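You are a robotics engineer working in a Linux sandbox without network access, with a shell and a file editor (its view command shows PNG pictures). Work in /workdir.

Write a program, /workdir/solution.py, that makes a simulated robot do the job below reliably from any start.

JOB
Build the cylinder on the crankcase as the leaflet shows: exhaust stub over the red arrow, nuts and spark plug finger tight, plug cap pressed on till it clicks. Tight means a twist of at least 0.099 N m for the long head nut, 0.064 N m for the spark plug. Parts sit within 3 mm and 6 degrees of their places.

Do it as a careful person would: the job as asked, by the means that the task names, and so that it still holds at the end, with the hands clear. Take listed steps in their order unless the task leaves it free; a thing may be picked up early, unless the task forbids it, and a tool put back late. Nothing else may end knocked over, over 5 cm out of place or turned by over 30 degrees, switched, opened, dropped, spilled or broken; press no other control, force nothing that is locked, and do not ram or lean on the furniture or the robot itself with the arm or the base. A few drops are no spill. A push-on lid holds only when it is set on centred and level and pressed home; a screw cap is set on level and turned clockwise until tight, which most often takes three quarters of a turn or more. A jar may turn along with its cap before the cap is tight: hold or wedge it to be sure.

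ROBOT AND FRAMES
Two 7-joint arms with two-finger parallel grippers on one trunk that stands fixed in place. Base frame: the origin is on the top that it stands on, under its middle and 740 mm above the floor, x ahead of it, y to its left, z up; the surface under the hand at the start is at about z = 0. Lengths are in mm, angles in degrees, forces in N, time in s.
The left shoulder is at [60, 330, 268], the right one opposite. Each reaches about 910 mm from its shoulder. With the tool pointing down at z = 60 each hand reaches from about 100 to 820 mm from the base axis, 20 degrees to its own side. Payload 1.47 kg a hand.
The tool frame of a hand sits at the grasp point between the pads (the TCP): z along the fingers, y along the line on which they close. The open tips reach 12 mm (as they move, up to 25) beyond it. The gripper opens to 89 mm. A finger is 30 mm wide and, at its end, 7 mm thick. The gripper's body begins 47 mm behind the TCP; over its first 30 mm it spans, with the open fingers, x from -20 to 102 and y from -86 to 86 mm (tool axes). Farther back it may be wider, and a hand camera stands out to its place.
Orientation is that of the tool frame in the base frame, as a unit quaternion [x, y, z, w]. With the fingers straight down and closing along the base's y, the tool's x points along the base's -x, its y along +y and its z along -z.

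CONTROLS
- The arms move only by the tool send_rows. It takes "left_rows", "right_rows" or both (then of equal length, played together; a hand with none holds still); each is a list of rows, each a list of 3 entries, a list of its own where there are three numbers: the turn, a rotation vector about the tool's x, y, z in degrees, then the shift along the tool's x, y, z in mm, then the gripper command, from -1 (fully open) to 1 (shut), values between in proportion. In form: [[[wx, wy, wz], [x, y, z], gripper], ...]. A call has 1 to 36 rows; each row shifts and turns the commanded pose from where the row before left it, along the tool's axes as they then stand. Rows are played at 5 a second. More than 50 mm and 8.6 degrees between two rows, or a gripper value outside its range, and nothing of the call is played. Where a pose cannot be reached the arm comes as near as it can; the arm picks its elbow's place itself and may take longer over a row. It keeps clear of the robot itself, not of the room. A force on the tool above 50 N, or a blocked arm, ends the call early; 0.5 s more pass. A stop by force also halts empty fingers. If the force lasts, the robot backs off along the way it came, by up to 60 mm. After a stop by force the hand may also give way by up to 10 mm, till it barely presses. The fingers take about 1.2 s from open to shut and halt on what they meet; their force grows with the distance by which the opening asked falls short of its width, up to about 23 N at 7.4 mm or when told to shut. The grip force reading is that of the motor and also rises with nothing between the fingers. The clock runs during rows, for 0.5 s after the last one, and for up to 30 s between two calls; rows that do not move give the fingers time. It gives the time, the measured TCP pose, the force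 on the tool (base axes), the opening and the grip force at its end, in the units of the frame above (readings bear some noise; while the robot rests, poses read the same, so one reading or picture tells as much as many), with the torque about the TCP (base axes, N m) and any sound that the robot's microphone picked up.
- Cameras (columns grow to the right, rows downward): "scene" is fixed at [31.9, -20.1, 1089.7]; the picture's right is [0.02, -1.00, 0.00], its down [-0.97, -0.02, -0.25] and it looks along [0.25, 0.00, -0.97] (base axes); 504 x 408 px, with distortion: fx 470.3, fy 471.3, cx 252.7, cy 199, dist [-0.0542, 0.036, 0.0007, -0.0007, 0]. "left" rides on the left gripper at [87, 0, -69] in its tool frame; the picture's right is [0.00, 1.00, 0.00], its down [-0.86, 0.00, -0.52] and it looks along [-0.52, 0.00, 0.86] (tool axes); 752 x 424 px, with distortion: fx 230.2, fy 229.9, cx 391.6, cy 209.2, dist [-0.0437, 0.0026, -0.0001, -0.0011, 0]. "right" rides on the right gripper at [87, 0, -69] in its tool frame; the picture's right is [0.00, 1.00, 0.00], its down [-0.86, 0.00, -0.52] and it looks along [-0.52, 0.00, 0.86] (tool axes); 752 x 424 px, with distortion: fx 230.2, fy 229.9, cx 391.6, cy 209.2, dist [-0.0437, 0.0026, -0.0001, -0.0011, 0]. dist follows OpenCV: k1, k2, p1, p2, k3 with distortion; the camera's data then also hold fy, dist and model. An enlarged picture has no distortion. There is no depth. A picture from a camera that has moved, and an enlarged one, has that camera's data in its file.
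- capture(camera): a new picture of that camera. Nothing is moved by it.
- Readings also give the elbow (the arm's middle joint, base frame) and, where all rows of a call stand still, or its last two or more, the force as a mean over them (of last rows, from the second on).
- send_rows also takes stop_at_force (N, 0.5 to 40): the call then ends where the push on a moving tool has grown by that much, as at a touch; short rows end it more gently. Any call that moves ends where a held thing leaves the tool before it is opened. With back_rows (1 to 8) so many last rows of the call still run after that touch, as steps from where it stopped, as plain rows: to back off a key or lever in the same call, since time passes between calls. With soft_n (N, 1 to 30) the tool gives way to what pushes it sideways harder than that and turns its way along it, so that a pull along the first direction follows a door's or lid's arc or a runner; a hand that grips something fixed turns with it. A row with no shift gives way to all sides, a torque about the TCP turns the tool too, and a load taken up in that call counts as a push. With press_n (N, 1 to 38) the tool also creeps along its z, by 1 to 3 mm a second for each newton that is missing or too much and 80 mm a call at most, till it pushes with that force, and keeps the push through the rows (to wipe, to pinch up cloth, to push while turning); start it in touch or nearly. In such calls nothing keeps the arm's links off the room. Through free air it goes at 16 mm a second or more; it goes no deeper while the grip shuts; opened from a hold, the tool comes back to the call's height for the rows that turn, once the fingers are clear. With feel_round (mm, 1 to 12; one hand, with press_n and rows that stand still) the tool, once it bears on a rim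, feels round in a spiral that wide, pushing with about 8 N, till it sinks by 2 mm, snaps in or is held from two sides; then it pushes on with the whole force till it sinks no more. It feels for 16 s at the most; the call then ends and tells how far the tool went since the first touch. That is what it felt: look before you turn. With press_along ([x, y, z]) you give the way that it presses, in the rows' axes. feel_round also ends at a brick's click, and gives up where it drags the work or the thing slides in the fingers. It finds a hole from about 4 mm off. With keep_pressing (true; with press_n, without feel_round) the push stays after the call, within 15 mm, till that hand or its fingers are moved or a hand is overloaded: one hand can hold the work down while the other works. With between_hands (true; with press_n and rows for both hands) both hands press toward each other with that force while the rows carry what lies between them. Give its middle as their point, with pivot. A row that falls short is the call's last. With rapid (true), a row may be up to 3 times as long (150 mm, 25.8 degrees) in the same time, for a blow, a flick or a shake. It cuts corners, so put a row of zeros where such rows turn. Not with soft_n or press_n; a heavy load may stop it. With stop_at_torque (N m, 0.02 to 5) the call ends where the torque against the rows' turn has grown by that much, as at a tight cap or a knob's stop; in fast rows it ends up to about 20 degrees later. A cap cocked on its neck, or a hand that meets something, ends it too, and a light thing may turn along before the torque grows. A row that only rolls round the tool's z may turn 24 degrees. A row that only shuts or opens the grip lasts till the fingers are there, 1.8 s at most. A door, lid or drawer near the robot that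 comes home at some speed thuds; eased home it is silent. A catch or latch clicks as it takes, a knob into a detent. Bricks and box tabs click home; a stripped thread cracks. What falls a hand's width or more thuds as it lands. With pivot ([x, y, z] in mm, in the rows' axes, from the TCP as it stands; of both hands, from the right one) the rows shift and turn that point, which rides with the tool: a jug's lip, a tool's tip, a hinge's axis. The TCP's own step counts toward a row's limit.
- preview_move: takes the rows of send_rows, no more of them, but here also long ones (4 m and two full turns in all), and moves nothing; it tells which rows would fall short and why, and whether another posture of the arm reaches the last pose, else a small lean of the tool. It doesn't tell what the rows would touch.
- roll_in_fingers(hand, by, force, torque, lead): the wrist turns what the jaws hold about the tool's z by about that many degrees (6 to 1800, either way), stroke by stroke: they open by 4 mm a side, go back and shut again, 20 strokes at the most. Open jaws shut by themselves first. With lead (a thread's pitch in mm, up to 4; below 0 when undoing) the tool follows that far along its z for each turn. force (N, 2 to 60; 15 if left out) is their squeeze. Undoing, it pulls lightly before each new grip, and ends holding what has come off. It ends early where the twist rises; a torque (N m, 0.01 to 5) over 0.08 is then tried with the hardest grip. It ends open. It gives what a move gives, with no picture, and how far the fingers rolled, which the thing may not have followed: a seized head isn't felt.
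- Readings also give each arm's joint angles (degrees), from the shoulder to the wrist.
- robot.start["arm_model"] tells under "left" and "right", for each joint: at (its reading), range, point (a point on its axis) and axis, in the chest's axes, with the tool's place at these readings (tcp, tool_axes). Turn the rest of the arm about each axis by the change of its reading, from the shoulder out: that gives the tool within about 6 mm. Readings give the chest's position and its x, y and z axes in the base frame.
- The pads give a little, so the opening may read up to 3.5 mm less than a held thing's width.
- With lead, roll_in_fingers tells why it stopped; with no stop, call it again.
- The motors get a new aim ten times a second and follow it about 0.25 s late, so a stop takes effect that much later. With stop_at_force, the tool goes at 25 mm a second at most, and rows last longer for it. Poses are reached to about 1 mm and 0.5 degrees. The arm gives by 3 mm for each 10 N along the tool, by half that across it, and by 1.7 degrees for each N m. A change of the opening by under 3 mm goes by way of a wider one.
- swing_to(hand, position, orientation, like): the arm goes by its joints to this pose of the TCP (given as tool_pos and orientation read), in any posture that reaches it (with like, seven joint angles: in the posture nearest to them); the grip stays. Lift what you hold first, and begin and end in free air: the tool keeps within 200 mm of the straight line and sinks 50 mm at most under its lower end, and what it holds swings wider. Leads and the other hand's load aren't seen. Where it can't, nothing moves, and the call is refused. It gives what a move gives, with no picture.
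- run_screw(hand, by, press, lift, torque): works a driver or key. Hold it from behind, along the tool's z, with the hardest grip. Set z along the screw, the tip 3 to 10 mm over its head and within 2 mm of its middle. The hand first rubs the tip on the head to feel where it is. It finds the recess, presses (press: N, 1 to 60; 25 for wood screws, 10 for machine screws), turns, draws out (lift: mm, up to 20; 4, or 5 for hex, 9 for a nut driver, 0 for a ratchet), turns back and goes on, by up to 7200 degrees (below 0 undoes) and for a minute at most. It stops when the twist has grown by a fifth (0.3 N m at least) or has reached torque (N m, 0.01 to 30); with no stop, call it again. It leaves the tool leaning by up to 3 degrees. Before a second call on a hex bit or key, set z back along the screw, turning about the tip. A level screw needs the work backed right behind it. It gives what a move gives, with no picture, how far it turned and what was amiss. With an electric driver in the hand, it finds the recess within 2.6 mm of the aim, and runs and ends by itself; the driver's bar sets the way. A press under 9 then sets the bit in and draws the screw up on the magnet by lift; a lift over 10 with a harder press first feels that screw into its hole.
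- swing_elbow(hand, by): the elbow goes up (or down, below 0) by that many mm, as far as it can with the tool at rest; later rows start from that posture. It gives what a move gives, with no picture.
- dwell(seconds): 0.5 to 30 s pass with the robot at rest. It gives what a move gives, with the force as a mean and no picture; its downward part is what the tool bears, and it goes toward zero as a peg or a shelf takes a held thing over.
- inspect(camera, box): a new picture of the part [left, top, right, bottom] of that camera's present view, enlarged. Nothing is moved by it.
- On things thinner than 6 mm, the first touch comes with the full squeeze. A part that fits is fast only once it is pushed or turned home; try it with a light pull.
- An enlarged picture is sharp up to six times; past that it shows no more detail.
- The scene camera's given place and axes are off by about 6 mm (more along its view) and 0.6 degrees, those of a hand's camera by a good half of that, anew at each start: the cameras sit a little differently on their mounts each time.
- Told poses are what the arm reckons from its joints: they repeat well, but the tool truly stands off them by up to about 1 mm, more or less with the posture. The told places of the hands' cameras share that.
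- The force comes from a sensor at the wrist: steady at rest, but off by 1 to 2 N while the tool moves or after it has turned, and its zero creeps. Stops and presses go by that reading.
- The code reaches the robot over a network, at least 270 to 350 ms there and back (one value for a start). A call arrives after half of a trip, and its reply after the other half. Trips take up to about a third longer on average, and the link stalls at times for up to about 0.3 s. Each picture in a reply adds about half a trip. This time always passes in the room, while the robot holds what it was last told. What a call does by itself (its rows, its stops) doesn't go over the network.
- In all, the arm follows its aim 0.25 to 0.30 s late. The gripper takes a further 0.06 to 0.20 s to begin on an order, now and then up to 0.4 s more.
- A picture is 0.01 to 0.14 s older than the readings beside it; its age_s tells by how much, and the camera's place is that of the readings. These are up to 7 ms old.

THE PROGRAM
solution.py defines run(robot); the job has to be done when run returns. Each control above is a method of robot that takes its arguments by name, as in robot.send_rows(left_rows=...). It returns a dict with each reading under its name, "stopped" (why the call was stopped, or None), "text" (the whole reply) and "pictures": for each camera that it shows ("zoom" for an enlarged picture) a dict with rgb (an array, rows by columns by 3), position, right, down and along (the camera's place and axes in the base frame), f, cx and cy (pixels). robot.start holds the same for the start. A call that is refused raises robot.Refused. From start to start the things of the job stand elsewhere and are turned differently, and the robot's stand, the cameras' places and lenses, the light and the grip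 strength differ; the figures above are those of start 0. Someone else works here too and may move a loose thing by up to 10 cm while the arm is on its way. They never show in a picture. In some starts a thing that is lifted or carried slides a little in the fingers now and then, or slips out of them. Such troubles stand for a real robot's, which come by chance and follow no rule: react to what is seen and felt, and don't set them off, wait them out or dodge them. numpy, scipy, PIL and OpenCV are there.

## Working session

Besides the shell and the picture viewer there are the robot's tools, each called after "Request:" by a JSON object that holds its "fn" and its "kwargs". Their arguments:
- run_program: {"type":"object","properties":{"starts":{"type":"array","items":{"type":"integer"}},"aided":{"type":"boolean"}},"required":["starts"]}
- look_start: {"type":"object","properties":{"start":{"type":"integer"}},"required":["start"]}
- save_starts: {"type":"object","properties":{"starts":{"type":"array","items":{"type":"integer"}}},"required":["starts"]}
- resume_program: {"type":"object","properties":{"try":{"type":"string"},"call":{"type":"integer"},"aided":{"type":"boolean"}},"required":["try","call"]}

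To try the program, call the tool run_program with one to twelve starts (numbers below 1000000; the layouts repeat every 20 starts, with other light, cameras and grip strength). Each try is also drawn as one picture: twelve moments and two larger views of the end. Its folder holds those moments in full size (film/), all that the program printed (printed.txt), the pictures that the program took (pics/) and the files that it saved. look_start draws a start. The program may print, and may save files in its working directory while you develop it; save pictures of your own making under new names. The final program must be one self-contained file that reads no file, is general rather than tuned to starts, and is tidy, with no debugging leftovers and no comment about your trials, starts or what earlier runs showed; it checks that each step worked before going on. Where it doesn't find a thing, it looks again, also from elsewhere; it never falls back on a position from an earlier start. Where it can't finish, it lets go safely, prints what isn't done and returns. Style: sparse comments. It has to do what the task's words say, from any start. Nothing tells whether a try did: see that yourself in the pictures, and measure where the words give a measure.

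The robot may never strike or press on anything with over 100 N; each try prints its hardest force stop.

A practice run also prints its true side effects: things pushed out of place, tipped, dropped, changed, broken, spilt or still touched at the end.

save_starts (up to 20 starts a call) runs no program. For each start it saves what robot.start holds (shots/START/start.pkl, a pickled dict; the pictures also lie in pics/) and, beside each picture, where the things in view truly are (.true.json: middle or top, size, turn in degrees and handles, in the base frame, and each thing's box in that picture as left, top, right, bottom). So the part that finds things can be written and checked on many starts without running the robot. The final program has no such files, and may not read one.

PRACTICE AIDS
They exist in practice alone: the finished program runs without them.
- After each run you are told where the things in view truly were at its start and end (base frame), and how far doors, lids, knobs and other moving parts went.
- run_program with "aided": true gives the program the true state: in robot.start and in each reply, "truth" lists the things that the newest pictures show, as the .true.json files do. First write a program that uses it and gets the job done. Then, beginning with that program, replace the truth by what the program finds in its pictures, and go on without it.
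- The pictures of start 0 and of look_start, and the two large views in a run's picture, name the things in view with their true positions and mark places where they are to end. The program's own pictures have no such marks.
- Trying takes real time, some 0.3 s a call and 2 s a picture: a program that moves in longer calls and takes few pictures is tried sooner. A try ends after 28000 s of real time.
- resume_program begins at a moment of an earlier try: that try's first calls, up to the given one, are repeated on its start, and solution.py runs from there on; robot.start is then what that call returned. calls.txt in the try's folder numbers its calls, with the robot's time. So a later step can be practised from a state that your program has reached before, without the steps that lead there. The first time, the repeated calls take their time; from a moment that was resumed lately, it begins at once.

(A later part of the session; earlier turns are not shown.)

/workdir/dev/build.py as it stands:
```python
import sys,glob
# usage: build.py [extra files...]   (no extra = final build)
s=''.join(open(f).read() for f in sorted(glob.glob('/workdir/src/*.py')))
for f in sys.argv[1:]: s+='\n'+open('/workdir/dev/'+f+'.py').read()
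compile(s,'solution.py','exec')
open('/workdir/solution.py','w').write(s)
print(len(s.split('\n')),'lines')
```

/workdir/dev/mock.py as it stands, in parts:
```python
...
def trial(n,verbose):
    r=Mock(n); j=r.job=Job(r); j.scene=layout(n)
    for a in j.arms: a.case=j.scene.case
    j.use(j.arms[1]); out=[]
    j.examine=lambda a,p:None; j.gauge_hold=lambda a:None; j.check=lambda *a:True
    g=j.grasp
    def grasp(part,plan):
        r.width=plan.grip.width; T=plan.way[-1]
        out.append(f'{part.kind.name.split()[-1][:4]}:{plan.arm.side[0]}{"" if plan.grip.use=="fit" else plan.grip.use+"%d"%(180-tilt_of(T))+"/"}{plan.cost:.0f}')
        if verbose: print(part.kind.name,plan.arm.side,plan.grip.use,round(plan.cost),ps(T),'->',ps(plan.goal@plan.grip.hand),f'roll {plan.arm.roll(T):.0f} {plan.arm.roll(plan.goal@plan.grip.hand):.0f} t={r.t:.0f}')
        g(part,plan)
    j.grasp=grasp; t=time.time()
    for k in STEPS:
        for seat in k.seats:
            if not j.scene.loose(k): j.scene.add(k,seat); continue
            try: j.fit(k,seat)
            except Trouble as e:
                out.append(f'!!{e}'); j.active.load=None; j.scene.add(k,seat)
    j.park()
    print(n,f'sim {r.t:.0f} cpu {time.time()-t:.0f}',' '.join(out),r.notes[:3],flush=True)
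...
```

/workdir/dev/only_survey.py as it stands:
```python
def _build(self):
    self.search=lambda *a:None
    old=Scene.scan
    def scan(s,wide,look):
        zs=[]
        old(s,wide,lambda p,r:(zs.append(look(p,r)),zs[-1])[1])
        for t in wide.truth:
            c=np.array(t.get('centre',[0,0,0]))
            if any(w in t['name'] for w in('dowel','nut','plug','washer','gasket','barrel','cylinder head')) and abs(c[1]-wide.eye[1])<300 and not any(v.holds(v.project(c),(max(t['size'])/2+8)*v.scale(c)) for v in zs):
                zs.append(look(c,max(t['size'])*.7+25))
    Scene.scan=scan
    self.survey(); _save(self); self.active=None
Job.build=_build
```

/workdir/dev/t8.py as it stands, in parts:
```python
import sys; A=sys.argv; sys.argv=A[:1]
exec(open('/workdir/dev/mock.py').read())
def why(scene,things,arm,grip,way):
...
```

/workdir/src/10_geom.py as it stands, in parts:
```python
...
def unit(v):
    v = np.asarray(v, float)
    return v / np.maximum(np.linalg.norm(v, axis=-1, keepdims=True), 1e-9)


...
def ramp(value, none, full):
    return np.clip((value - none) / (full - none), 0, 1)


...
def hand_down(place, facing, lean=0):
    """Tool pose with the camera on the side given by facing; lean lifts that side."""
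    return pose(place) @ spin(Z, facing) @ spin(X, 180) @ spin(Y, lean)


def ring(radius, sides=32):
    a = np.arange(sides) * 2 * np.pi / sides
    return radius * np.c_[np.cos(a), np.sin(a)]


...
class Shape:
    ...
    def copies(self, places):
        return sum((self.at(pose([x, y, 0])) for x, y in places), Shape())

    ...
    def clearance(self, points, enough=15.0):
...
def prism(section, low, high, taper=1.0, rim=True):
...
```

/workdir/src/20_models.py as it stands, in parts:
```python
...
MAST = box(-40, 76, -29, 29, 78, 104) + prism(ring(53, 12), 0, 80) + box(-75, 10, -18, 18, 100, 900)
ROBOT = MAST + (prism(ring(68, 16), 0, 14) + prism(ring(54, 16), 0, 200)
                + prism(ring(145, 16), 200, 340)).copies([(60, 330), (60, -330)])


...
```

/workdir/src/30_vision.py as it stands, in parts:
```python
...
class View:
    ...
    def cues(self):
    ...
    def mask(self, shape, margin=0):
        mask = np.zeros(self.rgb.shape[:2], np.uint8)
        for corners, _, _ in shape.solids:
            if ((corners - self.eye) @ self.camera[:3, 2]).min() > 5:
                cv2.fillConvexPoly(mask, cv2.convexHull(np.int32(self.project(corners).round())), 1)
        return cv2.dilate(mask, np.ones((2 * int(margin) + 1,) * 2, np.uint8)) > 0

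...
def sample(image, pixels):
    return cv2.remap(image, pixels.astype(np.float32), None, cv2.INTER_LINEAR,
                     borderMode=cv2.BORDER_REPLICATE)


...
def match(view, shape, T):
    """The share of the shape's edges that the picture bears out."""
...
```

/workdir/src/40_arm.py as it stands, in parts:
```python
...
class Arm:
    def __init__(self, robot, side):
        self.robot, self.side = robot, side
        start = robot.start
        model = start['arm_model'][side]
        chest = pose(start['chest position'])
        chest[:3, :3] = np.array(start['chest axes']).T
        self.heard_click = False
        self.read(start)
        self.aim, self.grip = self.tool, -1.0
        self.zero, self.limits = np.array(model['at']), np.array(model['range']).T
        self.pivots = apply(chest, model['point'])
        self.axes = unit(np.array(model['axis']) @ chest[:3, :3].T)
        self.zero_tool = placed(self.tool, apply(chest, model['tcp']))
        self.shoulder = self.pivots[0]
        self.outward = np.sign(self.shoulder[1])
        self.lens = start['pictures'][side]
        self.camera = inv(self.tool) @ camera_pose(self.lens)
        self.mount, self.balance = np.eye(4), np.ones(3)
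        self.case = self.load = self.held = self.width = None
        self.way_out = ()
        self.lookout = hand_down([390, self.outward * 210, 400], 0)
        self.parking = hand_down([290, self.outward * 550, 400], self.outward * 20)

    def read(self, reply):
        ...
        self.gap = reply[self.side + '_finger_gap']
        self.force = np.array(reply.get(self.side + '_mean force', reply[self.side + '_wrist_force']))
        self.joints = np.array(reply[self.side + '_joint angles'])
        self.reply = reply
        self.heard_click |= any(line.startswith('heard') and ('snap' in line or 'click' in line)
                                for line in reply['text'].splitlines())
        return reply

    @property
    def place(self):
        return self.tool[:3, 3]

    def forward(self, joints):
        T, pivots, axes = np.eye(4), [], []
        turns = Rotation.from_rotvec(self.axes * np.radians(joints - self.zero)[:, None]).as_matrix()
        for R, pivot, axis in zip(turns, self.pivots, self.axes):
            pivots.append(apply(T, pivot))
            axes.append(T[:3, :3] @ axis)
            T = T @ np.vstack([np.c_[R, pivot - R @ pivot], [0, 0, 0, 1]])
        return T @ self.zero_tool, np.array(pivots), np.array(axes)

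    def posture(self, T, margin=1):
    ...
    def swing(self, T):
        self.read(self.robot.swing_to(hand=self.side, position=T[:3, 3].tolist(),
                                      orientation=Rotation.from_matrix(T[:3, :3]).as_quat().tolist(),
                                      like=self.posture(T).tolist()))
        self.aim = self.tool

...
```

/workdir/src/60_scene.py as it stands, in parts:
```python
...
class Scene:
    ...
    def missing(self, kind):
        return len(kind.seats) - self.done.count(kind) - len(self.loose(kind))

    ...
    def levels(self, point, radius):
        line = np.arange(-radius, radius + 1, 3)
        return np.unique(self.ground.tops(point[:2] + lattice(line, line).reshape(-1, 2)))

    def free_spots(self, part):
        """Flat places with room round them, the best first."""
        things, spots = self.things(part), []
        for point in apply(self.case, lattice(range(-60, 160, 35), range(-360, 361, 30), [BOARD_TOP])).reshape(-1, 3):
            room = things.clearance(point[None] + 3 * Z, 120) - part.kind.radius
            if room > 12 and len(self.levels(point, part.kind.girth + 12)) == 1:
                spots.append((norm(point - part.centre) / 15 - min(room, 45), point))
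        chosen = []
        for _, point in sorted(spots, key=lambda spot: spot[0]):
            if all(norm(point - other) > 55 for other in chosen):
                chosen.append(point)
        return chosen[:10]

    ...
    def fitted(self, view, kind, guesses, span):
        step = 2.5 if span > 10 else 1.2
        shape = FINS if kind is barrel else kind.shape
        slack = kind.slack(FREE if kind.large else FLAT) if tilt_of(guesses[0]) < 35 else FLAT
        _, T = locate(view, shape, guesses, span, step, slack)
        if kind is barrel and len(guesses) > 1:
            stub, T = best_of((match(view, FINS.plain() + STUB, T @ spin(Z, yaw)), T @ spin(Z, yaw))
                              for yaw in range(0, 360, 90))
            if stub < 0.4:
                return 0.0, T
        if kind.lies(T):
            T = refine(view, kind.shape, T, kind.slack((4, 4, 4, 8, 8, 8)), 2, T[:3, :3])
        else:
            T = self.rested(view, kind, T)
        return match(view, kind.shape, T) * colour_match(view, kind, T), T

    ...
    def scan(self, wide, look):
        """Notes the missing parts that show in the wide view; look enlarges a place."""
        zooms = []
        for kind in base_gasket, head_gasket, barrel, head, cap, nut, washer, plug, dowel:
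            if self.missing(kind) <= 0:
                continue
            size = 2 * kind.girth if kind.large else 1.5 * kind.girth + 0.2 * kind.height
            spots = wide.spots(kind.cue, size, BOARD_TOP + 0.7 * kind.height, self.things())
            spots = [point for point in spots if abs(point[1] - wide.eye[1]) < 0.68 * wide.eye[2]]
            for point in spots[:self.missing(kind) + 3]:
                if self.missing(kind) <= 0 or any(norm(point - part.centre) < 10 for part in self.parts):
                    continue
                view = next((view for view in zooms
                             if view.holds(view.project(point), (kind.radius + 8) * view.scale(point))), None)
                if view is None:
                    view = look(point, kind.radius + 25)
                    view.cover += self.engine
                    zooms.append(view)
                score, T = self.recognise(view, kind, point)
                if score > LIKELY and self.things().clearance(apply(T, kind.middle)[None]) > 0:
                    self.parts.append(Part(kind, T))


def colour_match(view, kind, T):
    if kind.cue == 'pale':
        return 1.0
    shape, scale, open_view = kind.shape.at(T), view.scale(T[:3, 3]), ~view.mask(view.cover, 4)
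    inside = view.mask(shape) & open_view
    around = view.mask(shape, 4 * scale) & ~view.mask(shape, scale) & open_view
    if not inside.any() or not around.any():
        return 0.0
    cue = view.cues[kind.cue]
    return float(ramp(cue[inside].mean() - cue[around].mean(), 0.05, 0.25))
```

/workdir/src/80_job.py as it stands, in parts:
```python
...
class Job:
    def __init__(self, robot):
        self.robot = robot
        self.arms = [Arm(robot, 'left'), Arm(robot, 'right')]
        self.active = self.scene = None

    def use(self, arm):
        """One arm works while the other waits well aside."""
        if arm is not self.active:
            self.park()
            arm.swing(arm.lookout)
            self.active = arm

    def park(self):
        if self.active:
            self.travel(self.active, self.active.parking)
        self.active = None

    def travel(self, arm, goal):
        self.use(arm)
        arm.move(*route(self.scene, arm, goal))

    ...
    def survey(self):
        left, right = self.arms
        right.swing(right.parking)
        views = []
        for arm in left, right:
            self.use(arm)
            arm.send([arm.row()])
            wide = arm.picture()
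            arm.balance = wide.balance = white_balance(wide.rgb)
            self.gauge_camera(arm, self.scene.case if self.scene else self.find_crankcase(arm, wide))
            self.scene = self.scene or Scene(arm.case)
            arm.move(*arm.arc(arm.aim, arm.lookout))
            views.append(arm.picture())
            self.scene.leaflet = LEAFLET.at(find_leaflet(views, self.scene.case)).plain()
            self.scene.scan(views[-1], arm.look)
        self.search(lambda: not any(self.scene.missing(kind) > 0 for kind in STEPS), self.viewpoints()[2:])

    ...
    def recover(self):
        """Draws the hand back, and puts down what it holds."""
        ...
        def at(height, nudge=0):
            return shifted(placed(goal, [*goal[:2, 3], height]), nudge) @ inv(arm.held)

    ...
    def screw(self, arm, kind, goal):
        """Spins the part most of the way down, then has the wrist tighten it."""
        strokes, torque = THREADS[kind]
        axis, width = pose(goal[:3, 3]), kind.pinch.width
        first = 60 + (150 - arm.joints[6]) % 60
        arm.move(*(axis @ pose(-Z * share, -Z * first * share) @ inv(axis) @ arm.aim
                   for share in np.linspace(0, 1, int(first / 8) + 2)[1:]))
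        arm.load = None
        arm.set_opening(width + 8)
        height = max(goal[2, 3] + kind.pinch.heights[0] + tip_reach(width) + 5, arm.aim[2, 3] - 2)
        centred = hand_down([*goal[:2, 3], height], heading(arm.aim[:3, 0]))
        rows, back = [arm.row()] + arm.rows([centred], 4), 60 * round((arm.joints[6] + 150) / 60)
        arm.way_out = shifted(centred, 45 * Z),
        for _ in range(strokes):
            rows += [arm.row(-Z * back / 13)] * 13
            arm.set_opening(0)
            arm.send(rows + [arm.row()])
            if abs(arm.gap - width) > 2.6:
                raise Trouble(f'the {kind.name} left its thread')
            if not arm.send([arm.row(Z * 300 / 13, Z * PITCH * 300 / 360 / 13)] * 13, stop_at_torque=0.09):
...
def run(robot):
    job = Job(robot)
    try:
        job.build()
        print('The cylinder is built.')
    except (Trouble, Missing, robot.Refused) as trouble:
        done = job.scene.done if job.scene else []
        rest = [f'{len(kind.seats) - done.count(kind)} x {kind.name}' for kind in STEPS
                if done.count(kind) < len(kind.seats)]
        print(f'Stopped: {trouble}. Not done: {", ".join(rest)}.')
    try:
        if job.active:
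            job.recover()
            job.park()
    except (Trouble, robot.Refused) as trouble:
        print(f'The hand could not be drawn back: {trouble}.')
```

View /workdir/view/a.png

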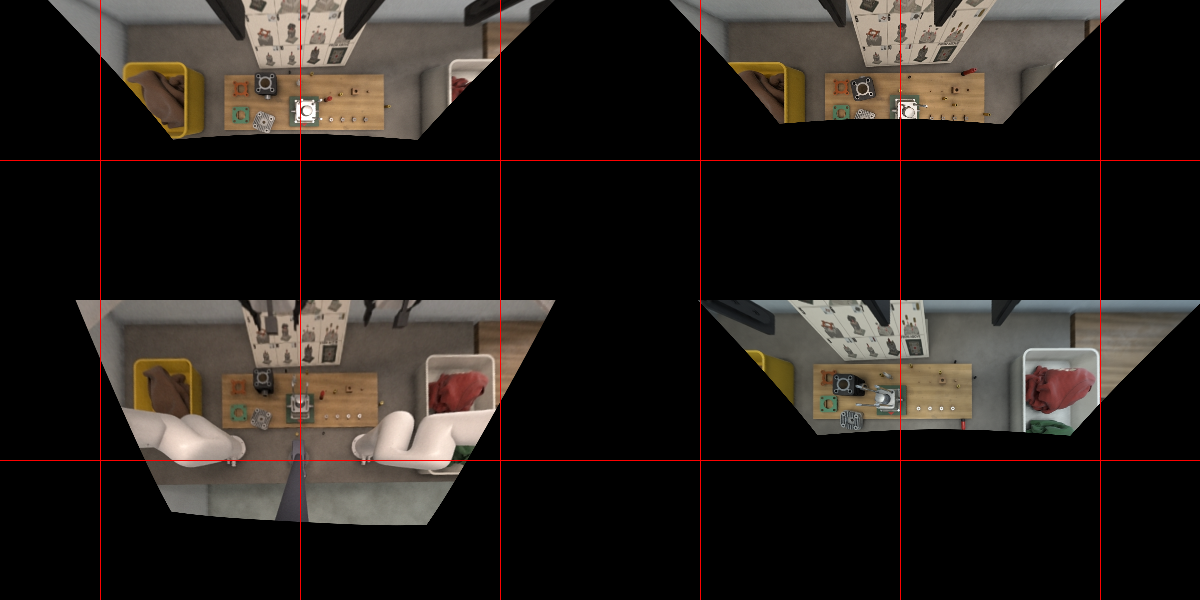

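```bash
cd /workdir
python3 - <<'E'
def sub(p,*pairs):
    s=open(p).read()
    for a,b in pairs:
        assert s.count(a)==1,(p,a,s.count(a))
        s=s.replace(a,b)
    open(p,'w').write(s)
open('dev/ed.py','w').write('''def sub(p,*pairs):
    import glob
    p=glob.glob(f'/workdir/src/{p}*')[0] if p[0].isdigit() else p
    s=open(p).read()
    for a,b in zip(pairs[::2],pairs[1::2]):
        assert s.count(a)==1,(p,a,s.count(a))
        s=s.replace(a,b)
    open(p,'w').write(s)
def put(p,name,text):
    """replace the def/class called name by text"""
    import glob,re
    p=glob.glob(f'/workdir/src/{p}*')[0]; L=open(p).read().split('\\n')
    k=[i for i,l in enumerate(L) if re.match(rf' *(def|class) {name}\\\\b',l)]; assert len(k)==1,(name,k); k=k[0]
    ind=len(L[k])-len(L[k].lstrip()); e=k+1
    while e<len(L) and (not L[e].strip() or len(L[e])-len(L[e].lstrip())>ind): e+=1
    while not L[e-1].strip(): e-=1
    new=text.strip('\\n').split('\\n') if text.strip() else []
    if not new:
        while k and not L[k-1].strip(): k-=1
    open(p,'w').write('\\n'.join(L[:k]+new+L[e:]))
''')
exec(open('dev/ed.py').read())
sub('20','''ROBOT = MAST + (prism(ring(68, 16), 0, 14) + prism(ring(54, 16), 0, 200)
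                + prism(ring(145, 16), 200, 340)).copies([(60, 330), (60, -330)])
''','''ROBOT = MAST + (prism(ring(68, 16), 0, 14) + prism(ring(54, 16), 0, 200)
                + prism(ring(70, 16), 200, 340)).copies([(60, 330), (60, -330)])
''')
sub('40','''        self.parking = hand_down([290, self.outward * 550, 400], self.outward * 20)
''','''        self.beside = hand_down([200, self.outward * 550, 480], self.outward * 30)
        self.behind = hand_down([-220, self.outward * 525, 540], self.outward * 145)
''','''    def forward(self''','''    @property
    def wound(self):
        """How far the last joint is turned clockwise, seen along the fingers."""
        return self.joints[6] * np.sign(self.axes[6] @ self.zero_tool[:3, 2])

    def forward(self''')
sub('60','''            if room > 12 and len(self.levels(point, part.kind.girth + 12)) == 1:''',
'''            handy = ROBOT.clearance(point[None], 200) == 200
            if room > 12 and handy and len(self.levels(point, part.kind.girth + 12)) == 1:''')
put('80','use','''
    def use(self, arm):
        """One arm works while the other waits, turned to the rear."""
        if arm is not self.active:
            self.rise()
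            for mover, T in ((self.active, self.active.beside), (self.active, self.active.behind),
                             (arm, arm.beside), (arm, arm.lookout)):
                mover.swing(T)
            self.active = arm
''')
put('80','park','''
    def rise(self):
        if self.active.place[2] < 330:
            self.travel(self.active, hand_down([370, self.active.outward * 210, 340], 0))
''')
sub('80','''        self.active = self.scene = None''','''        self.active, self.scene = self.arms[0], None''',
'''        right.swing(right.parking)
''','''        right.swing(right.beside)
        right.swing(right.behind)
        left.swing(left.lookout)
''','(150 - arm.joints[6])','(150 - arm.wound)','(arm.joints[6] + 150)','(arm.wound + 150)',
'''        if job.active:
            job.recover()
            job.park()''','''        if job.scene:
            job.recover()
            job.rise()''')
sub('dev/mock.py','j.park()','j.rise()','j.use(j.arms[1]);','j.arms[0].swing(j.arms[0].lookout); j.use(j.arms[1]);')
E
cat > dev/all.sh <<'E'
cd /workdir; (python3 dev/mock.py 0 1 2 3 4 5 6 7 8 9 > /tmp/m1.txt 2>&1 & python3 dev/mock.py 10 11 12 13 14 15 16 17 18 19 > /tmp/m2.txt 2>&1; wait; cat /tmp/m1.txt /tmp/m2.txt | sed 's/no hand can get at the/NOGRASP/g; s/wash://g; s/dowe:/d:/g; s/gask:/g:/g; s/nut:/n:/g')
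E
sh dev/all.sh
```

```text
Traceback (most recent call last):
  File "/workdir/dev/mock.py", line 67, in <module>
    for n in map(int,sys.argv[1:]): trial(n,len(sys.argv)==2)
                                    ~~~~~^^^^^^^^^^^^^^^^^^^^
  File "/workdir/dev/mock.py", line 61, in trial
    try: j.fit(k,seat)
         ~~~~~^^^^^^^^
  File "/workdir/src/80_job.py", line 337, in fit
    arm, goal = self.take(kind, seat)
                ~~~~~~~~~^^^^^^^^^^^^
  File "/workdir/src/80_job.py", line 235, in take
    plan = self.approach(part, seat)
  File "/workdir/src/80_job.py", line 182, in approach
    self.use(plan.arm)
    ~~~~~~~~^^^^^^^^^^
  File "/workdir/src/80_job.py", line 18, in use
    self.park()
    ~~~~~~~~~^^
  File "/workdir/src/80_job.py", line 24, in park
    self.travel(self.active, self.active.parking)
                             ^^^^^^^^^^^^^^^^^^^
AttributeError: 'Arm' object has no attribute 'parking'
Traceback (most recent call last):
  File "/workdir/dev/mock.py", line 67, in <module>
    for n in map(int,sys.argv[1:]): trial(n,len(sys.argv)==2)
                                    ~~~~~^^^^^^^^^^^^^^^^^^^^
  File "/workdir/dev/mock.py", line 61, in trial
    try: j.fit(k,seat)
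         ~~~~~^^^^^^^^
  File "/workdir/src/80_job.py", line 337, in fit
    arm, goal = self.take(kind, seat)
                ~~~~~~~~~^^^^^^^^^^^^
  File "/workdir/src/80_job.py", line 235, in take
    plan = self.approach(part, seat)
  File "/workdir/src/80_job.py", line 182, in approach
    self.use(plan.arm)
    ~~~~~~~~^^^^^^^^^^
  File "/workdir/src/80_job.py", line 18, in use
    self.park()
    ~~~~~~~~~^^
  File "/workdir/src/80_job.py", line 24, in park
    self.travel(self.active, self.active.parking)
                             ^^^^^^^^^^^^^^^^^^^
AttributeError: 'Arm' object has no attribute 'parking'Traceback (most recent call last):
  File "<stdin>", line 46, in <module>
  File "<string>", line 13, in put
AssertionError: ('use', [])
```

```bash
cd /workdir && sed -i 's/{name}\\\\b/{name}\\b/' dev/ed.py && grep -n "re.match" dev/ed.py && python3 - <<'E'
exec(open('dev/ed.py').read())
put('80','use','''
    def use(self, arm):
        """One arm works while the other waits, turned to the rear."""
        if arm is not self.active:
            self.rise()
            for mover, T in ((self.active, self.active.beside), (self.active, self.active.behind),
                             (arm, arm.beside), (arm, arm.lookout)):
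                mover.swing(T)
            self.active = arm
''')
put('80','park','''
    def rise(self):
        if self.active.place[2] < 330:
            self.travel(self.active, hand_down([370, self.active.outward * 210, 340], 0))
''')
sub('80','''        self.active = self.scene = None''','''        self.active, self.scene = self.arms[0], None''',
'''        right.swing(right.parking)
''','''        right.swing(right.beside)
        right.swing(right.behind)
        left.swing(left.lookout)
''','(150 - arm.joints[6])','(150 - arm.wound)','(arm.joints[6] + 150)','(arm.wound + 150)',
'''        if job.active:
            job.recover()
            job.park()''','''        if job.scene:
            job.recover()
            job.rise()''')
sub('dev/mock.py','j.park()','j.rise()','j.use(j.arms[1]);','j.arms[0].swing(j.arms[0].lookout); j.use(j.arms[1]);')
E
sh dev/all.sh
```

```text
13:    k=[i for i,l in enumerate(L) if re.match(rf' *(def|class) {name}\b',l)]; assert len(k)==1,(name,k); k=k[0]
0 sim 532 cpu 7 d:r8 g:r22 barr:r1 g:l1 head:l0 l3 l9 l16 l23 n:l1 n:r0 !!NOGRASP nut !!NOGRASP nut plug:l1 cap:l7 []
1 sim 727 cpu 13 d:r8 d:rstand19/46 d:r8 g:l1 barr:l4 g:l1 head:l1 l9 l21 l23 !!NOGRASP washer n:lstand19/50 n:l9 n:l12 n:r5 n:r2 plug:r3 cap:r0 []
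2 sim 779 cpu 9 d:r19 d:l35 g:r22 barr:r1 g:l1 head:l1 l3 l9 l16 l26 n:l6 n:l10 n:r0 n:rstand30/52 n:r0 plug:r3 cap:rstand19/45 cap:r0 []
3 sim 729 cpu 10 d:r8 d:r9 g:l1 barr:l1 g:l1 head:r16 r0 r5 r0 r0 n:r6 n:r5 n:r0 n:rstand50/23 n:r0 plug:r3 cap:r4 []
4 sim 705 cpu 9 d:r8 d:r8 g:l1 barr:l2 g:l1 head:r19 r0 r0 r0 r0 n:r5 n:r4 n:r1 n:r12 plug:r3 cap:r8 []
5 sim 818 cpu 13 d:r8 d:l19 g:r22 barr:r7 g:l1 head:l1 l3 l9 l16 l23 n:lstand19/45 n:l4 n:l12 n:l19 n:rstand19/46 n:r0 plug:l14 cap:r0 []
6 sim 767 cpu 10 d:l19 d:l8 g:r28 barr:r2 g:l1 head:r12 r0 r0 r0 l17 n:l13 n:r0 n:r2 n:r0 plug:r3 cap:r0 []
7 sim 802 cpu 14 d:r22 d:l19 g:r28 barr:r8 g:l1 head:l2 l0 l3 l10 l17 n:l8 n:l11 n:r0 n:rstand35/39 n:r0 plug:rstand35/11 plug:r9 cap:r2 []
8 sim 403 cpu 13 d:l9 d:lstand19/64 d:l8 g:r22 barr:r1 g:l1 head:l1 l3 l9 l16 l23 !!NOGRASP nut !!NOGRASP nut !!NOGRASP nut !!NOGRASP nut plug:l0 cap:l6 []
9 sim 547 cpu 12 d:r8 g:r28 barr:r5 g:l1 head:l5 l0 l3 l10 l22 n:l19 n:r0 !!NOGRASP nut !!NOGRASP nut plug:r4 cap:rstand35/27 cap:r0 []
10 sim 724 cpu 9 d:r9 d:r10 g:r28 barr:r12 g:l1 head:l1 l0 l3 l10 l17 n:l5 n:l16 n:l16 n:r0 plug:r3 cap:l22 []
11 sim 694 cpu 10 d:r8 d:r8 g:r28 barr:r8 g:l1 head:r12 r0 r0 r0 l22 n:lstand19/46 n:l0 n:l0 n:r4 !!NOGRASP nut plug:l20 cap:l12 []
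12 sim 755 cpu 9 d:r8 d:r8 g:r22 barr:r1 g:l1 head:r3 r0 l9 l16 l23 n:l1 n:l6 n:l10 n:l2 plug:r0 cap:rstand19/45 cap:r5 []
13 sim 741 cpu 10 d:rstand30/50 d:r8 d:r21 g:r28 barr:r10 g:l1 head:r14 r0 r0 r0 l17 n:l4 n:l2 n:l12 n:r0 plug:r8 !!NOGRASP plug cap []
14 sim 747 cpu 11 d:rstand35/64 d:r8 d:r8 g:r22 barr:r2 g:l1 head:l1 l3 l9 l16 l23 n:l6 n:l2 n:l13 n:r0 plug:l18 cap:l0 []
15 sim 800 cpu 16 d:rstand45/61 d:r8 d:l26 g:r28 barr:r10 g:l1 head:r11 r0 r0 r0 l17 n:l4 n:l1 n:l10 n:r3 plug:r2 cap:r7 []
16 sim 909 cpu 16 d:rstand30/46 d:r8 d:lstand30/85 d:l10 g:r22 barr:r2 g:l1 head:r4 r0 l9 l16 l23 n:l9 n:l7 n:rstand19/57 n:r0 n:r3 plug:r3 cap:rshift0/78 cap:rstand30/1 cap:r0 []
17 sim 709 cpu 10 d:r9 d:rstand45/58 d:r8 g:r28 barr:r8 g:l1 head:r11 r0 r0 r0 l17 n:l1 n:l1 n:r0 n:l32 !!NOGRASP spark plug cap:l0 []
18 sim 751 cpu 10 d:r8 d:r8 g:r28 barr:r8 g:l1 head:r12 r0 r0 r0 l17 n:l0 n:l2 n:r11 n:l9 plug:l9 cap:l0 []
19 sim 639 cpu 9 d:r12 d:r8 g:l1 barr:l1 g:l1 head:l1 l9 l16 l23 !!NOGRASP washer n:l7 n:r0 n:rstand19/61 n:r0 !!NOGRASP nut plug:r7 cap:rstand19/46 cap:r0 []
```

```bash
cd /workdir && python3 - <<'E'
exec(open('dev/ed.py').read())
put('60','colour_match','''
def colour_match(view, kind, T):
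    if kind.cue == 'pale':
        return 1.0
    shape, scale, open_view = kind.shape.at(T), view.scale(T[:3, 3]), ~view.mask(view.cover, 4)
    inside = view.mask(shape) & open_view
    around = view.mask(shape, 4 * scale) & ~view.mask(shape, scale) & open_view
    if not inside.any() or not around.any():
        return 0.0
    cue = view.cues[kind.cue]
    score = ramp(cue[inside].mean() - cue[around].mean(), 0.05, 0.25)
    if kind.cue == 'dark':
        # A shadow is dark too, but has no crisp rim.
        rim = np.vstack(cv2.findContours(np.uint8(inside), cv2.RETR_EXTERNAL, cv2.CHAIN_APPROX_NONE)[0])
        out = unit(rim - rim.mean(0)) * 1.3 * scale
        rise = (sample(view.soft, rim + out) - sample(view.soft, rim - out)).mean(-1)
        score *= ramp((rise > 22).mean(), 0.4, 0.75)
    return float(score)
''')
sub('60','self.missing(kind) + 3','self.missing(kind) + 5')
sub('dev/only_survey.py','; self.active=None','')
E
python3 dev/build.py debug only_survey
```

```text
1617 lines
```

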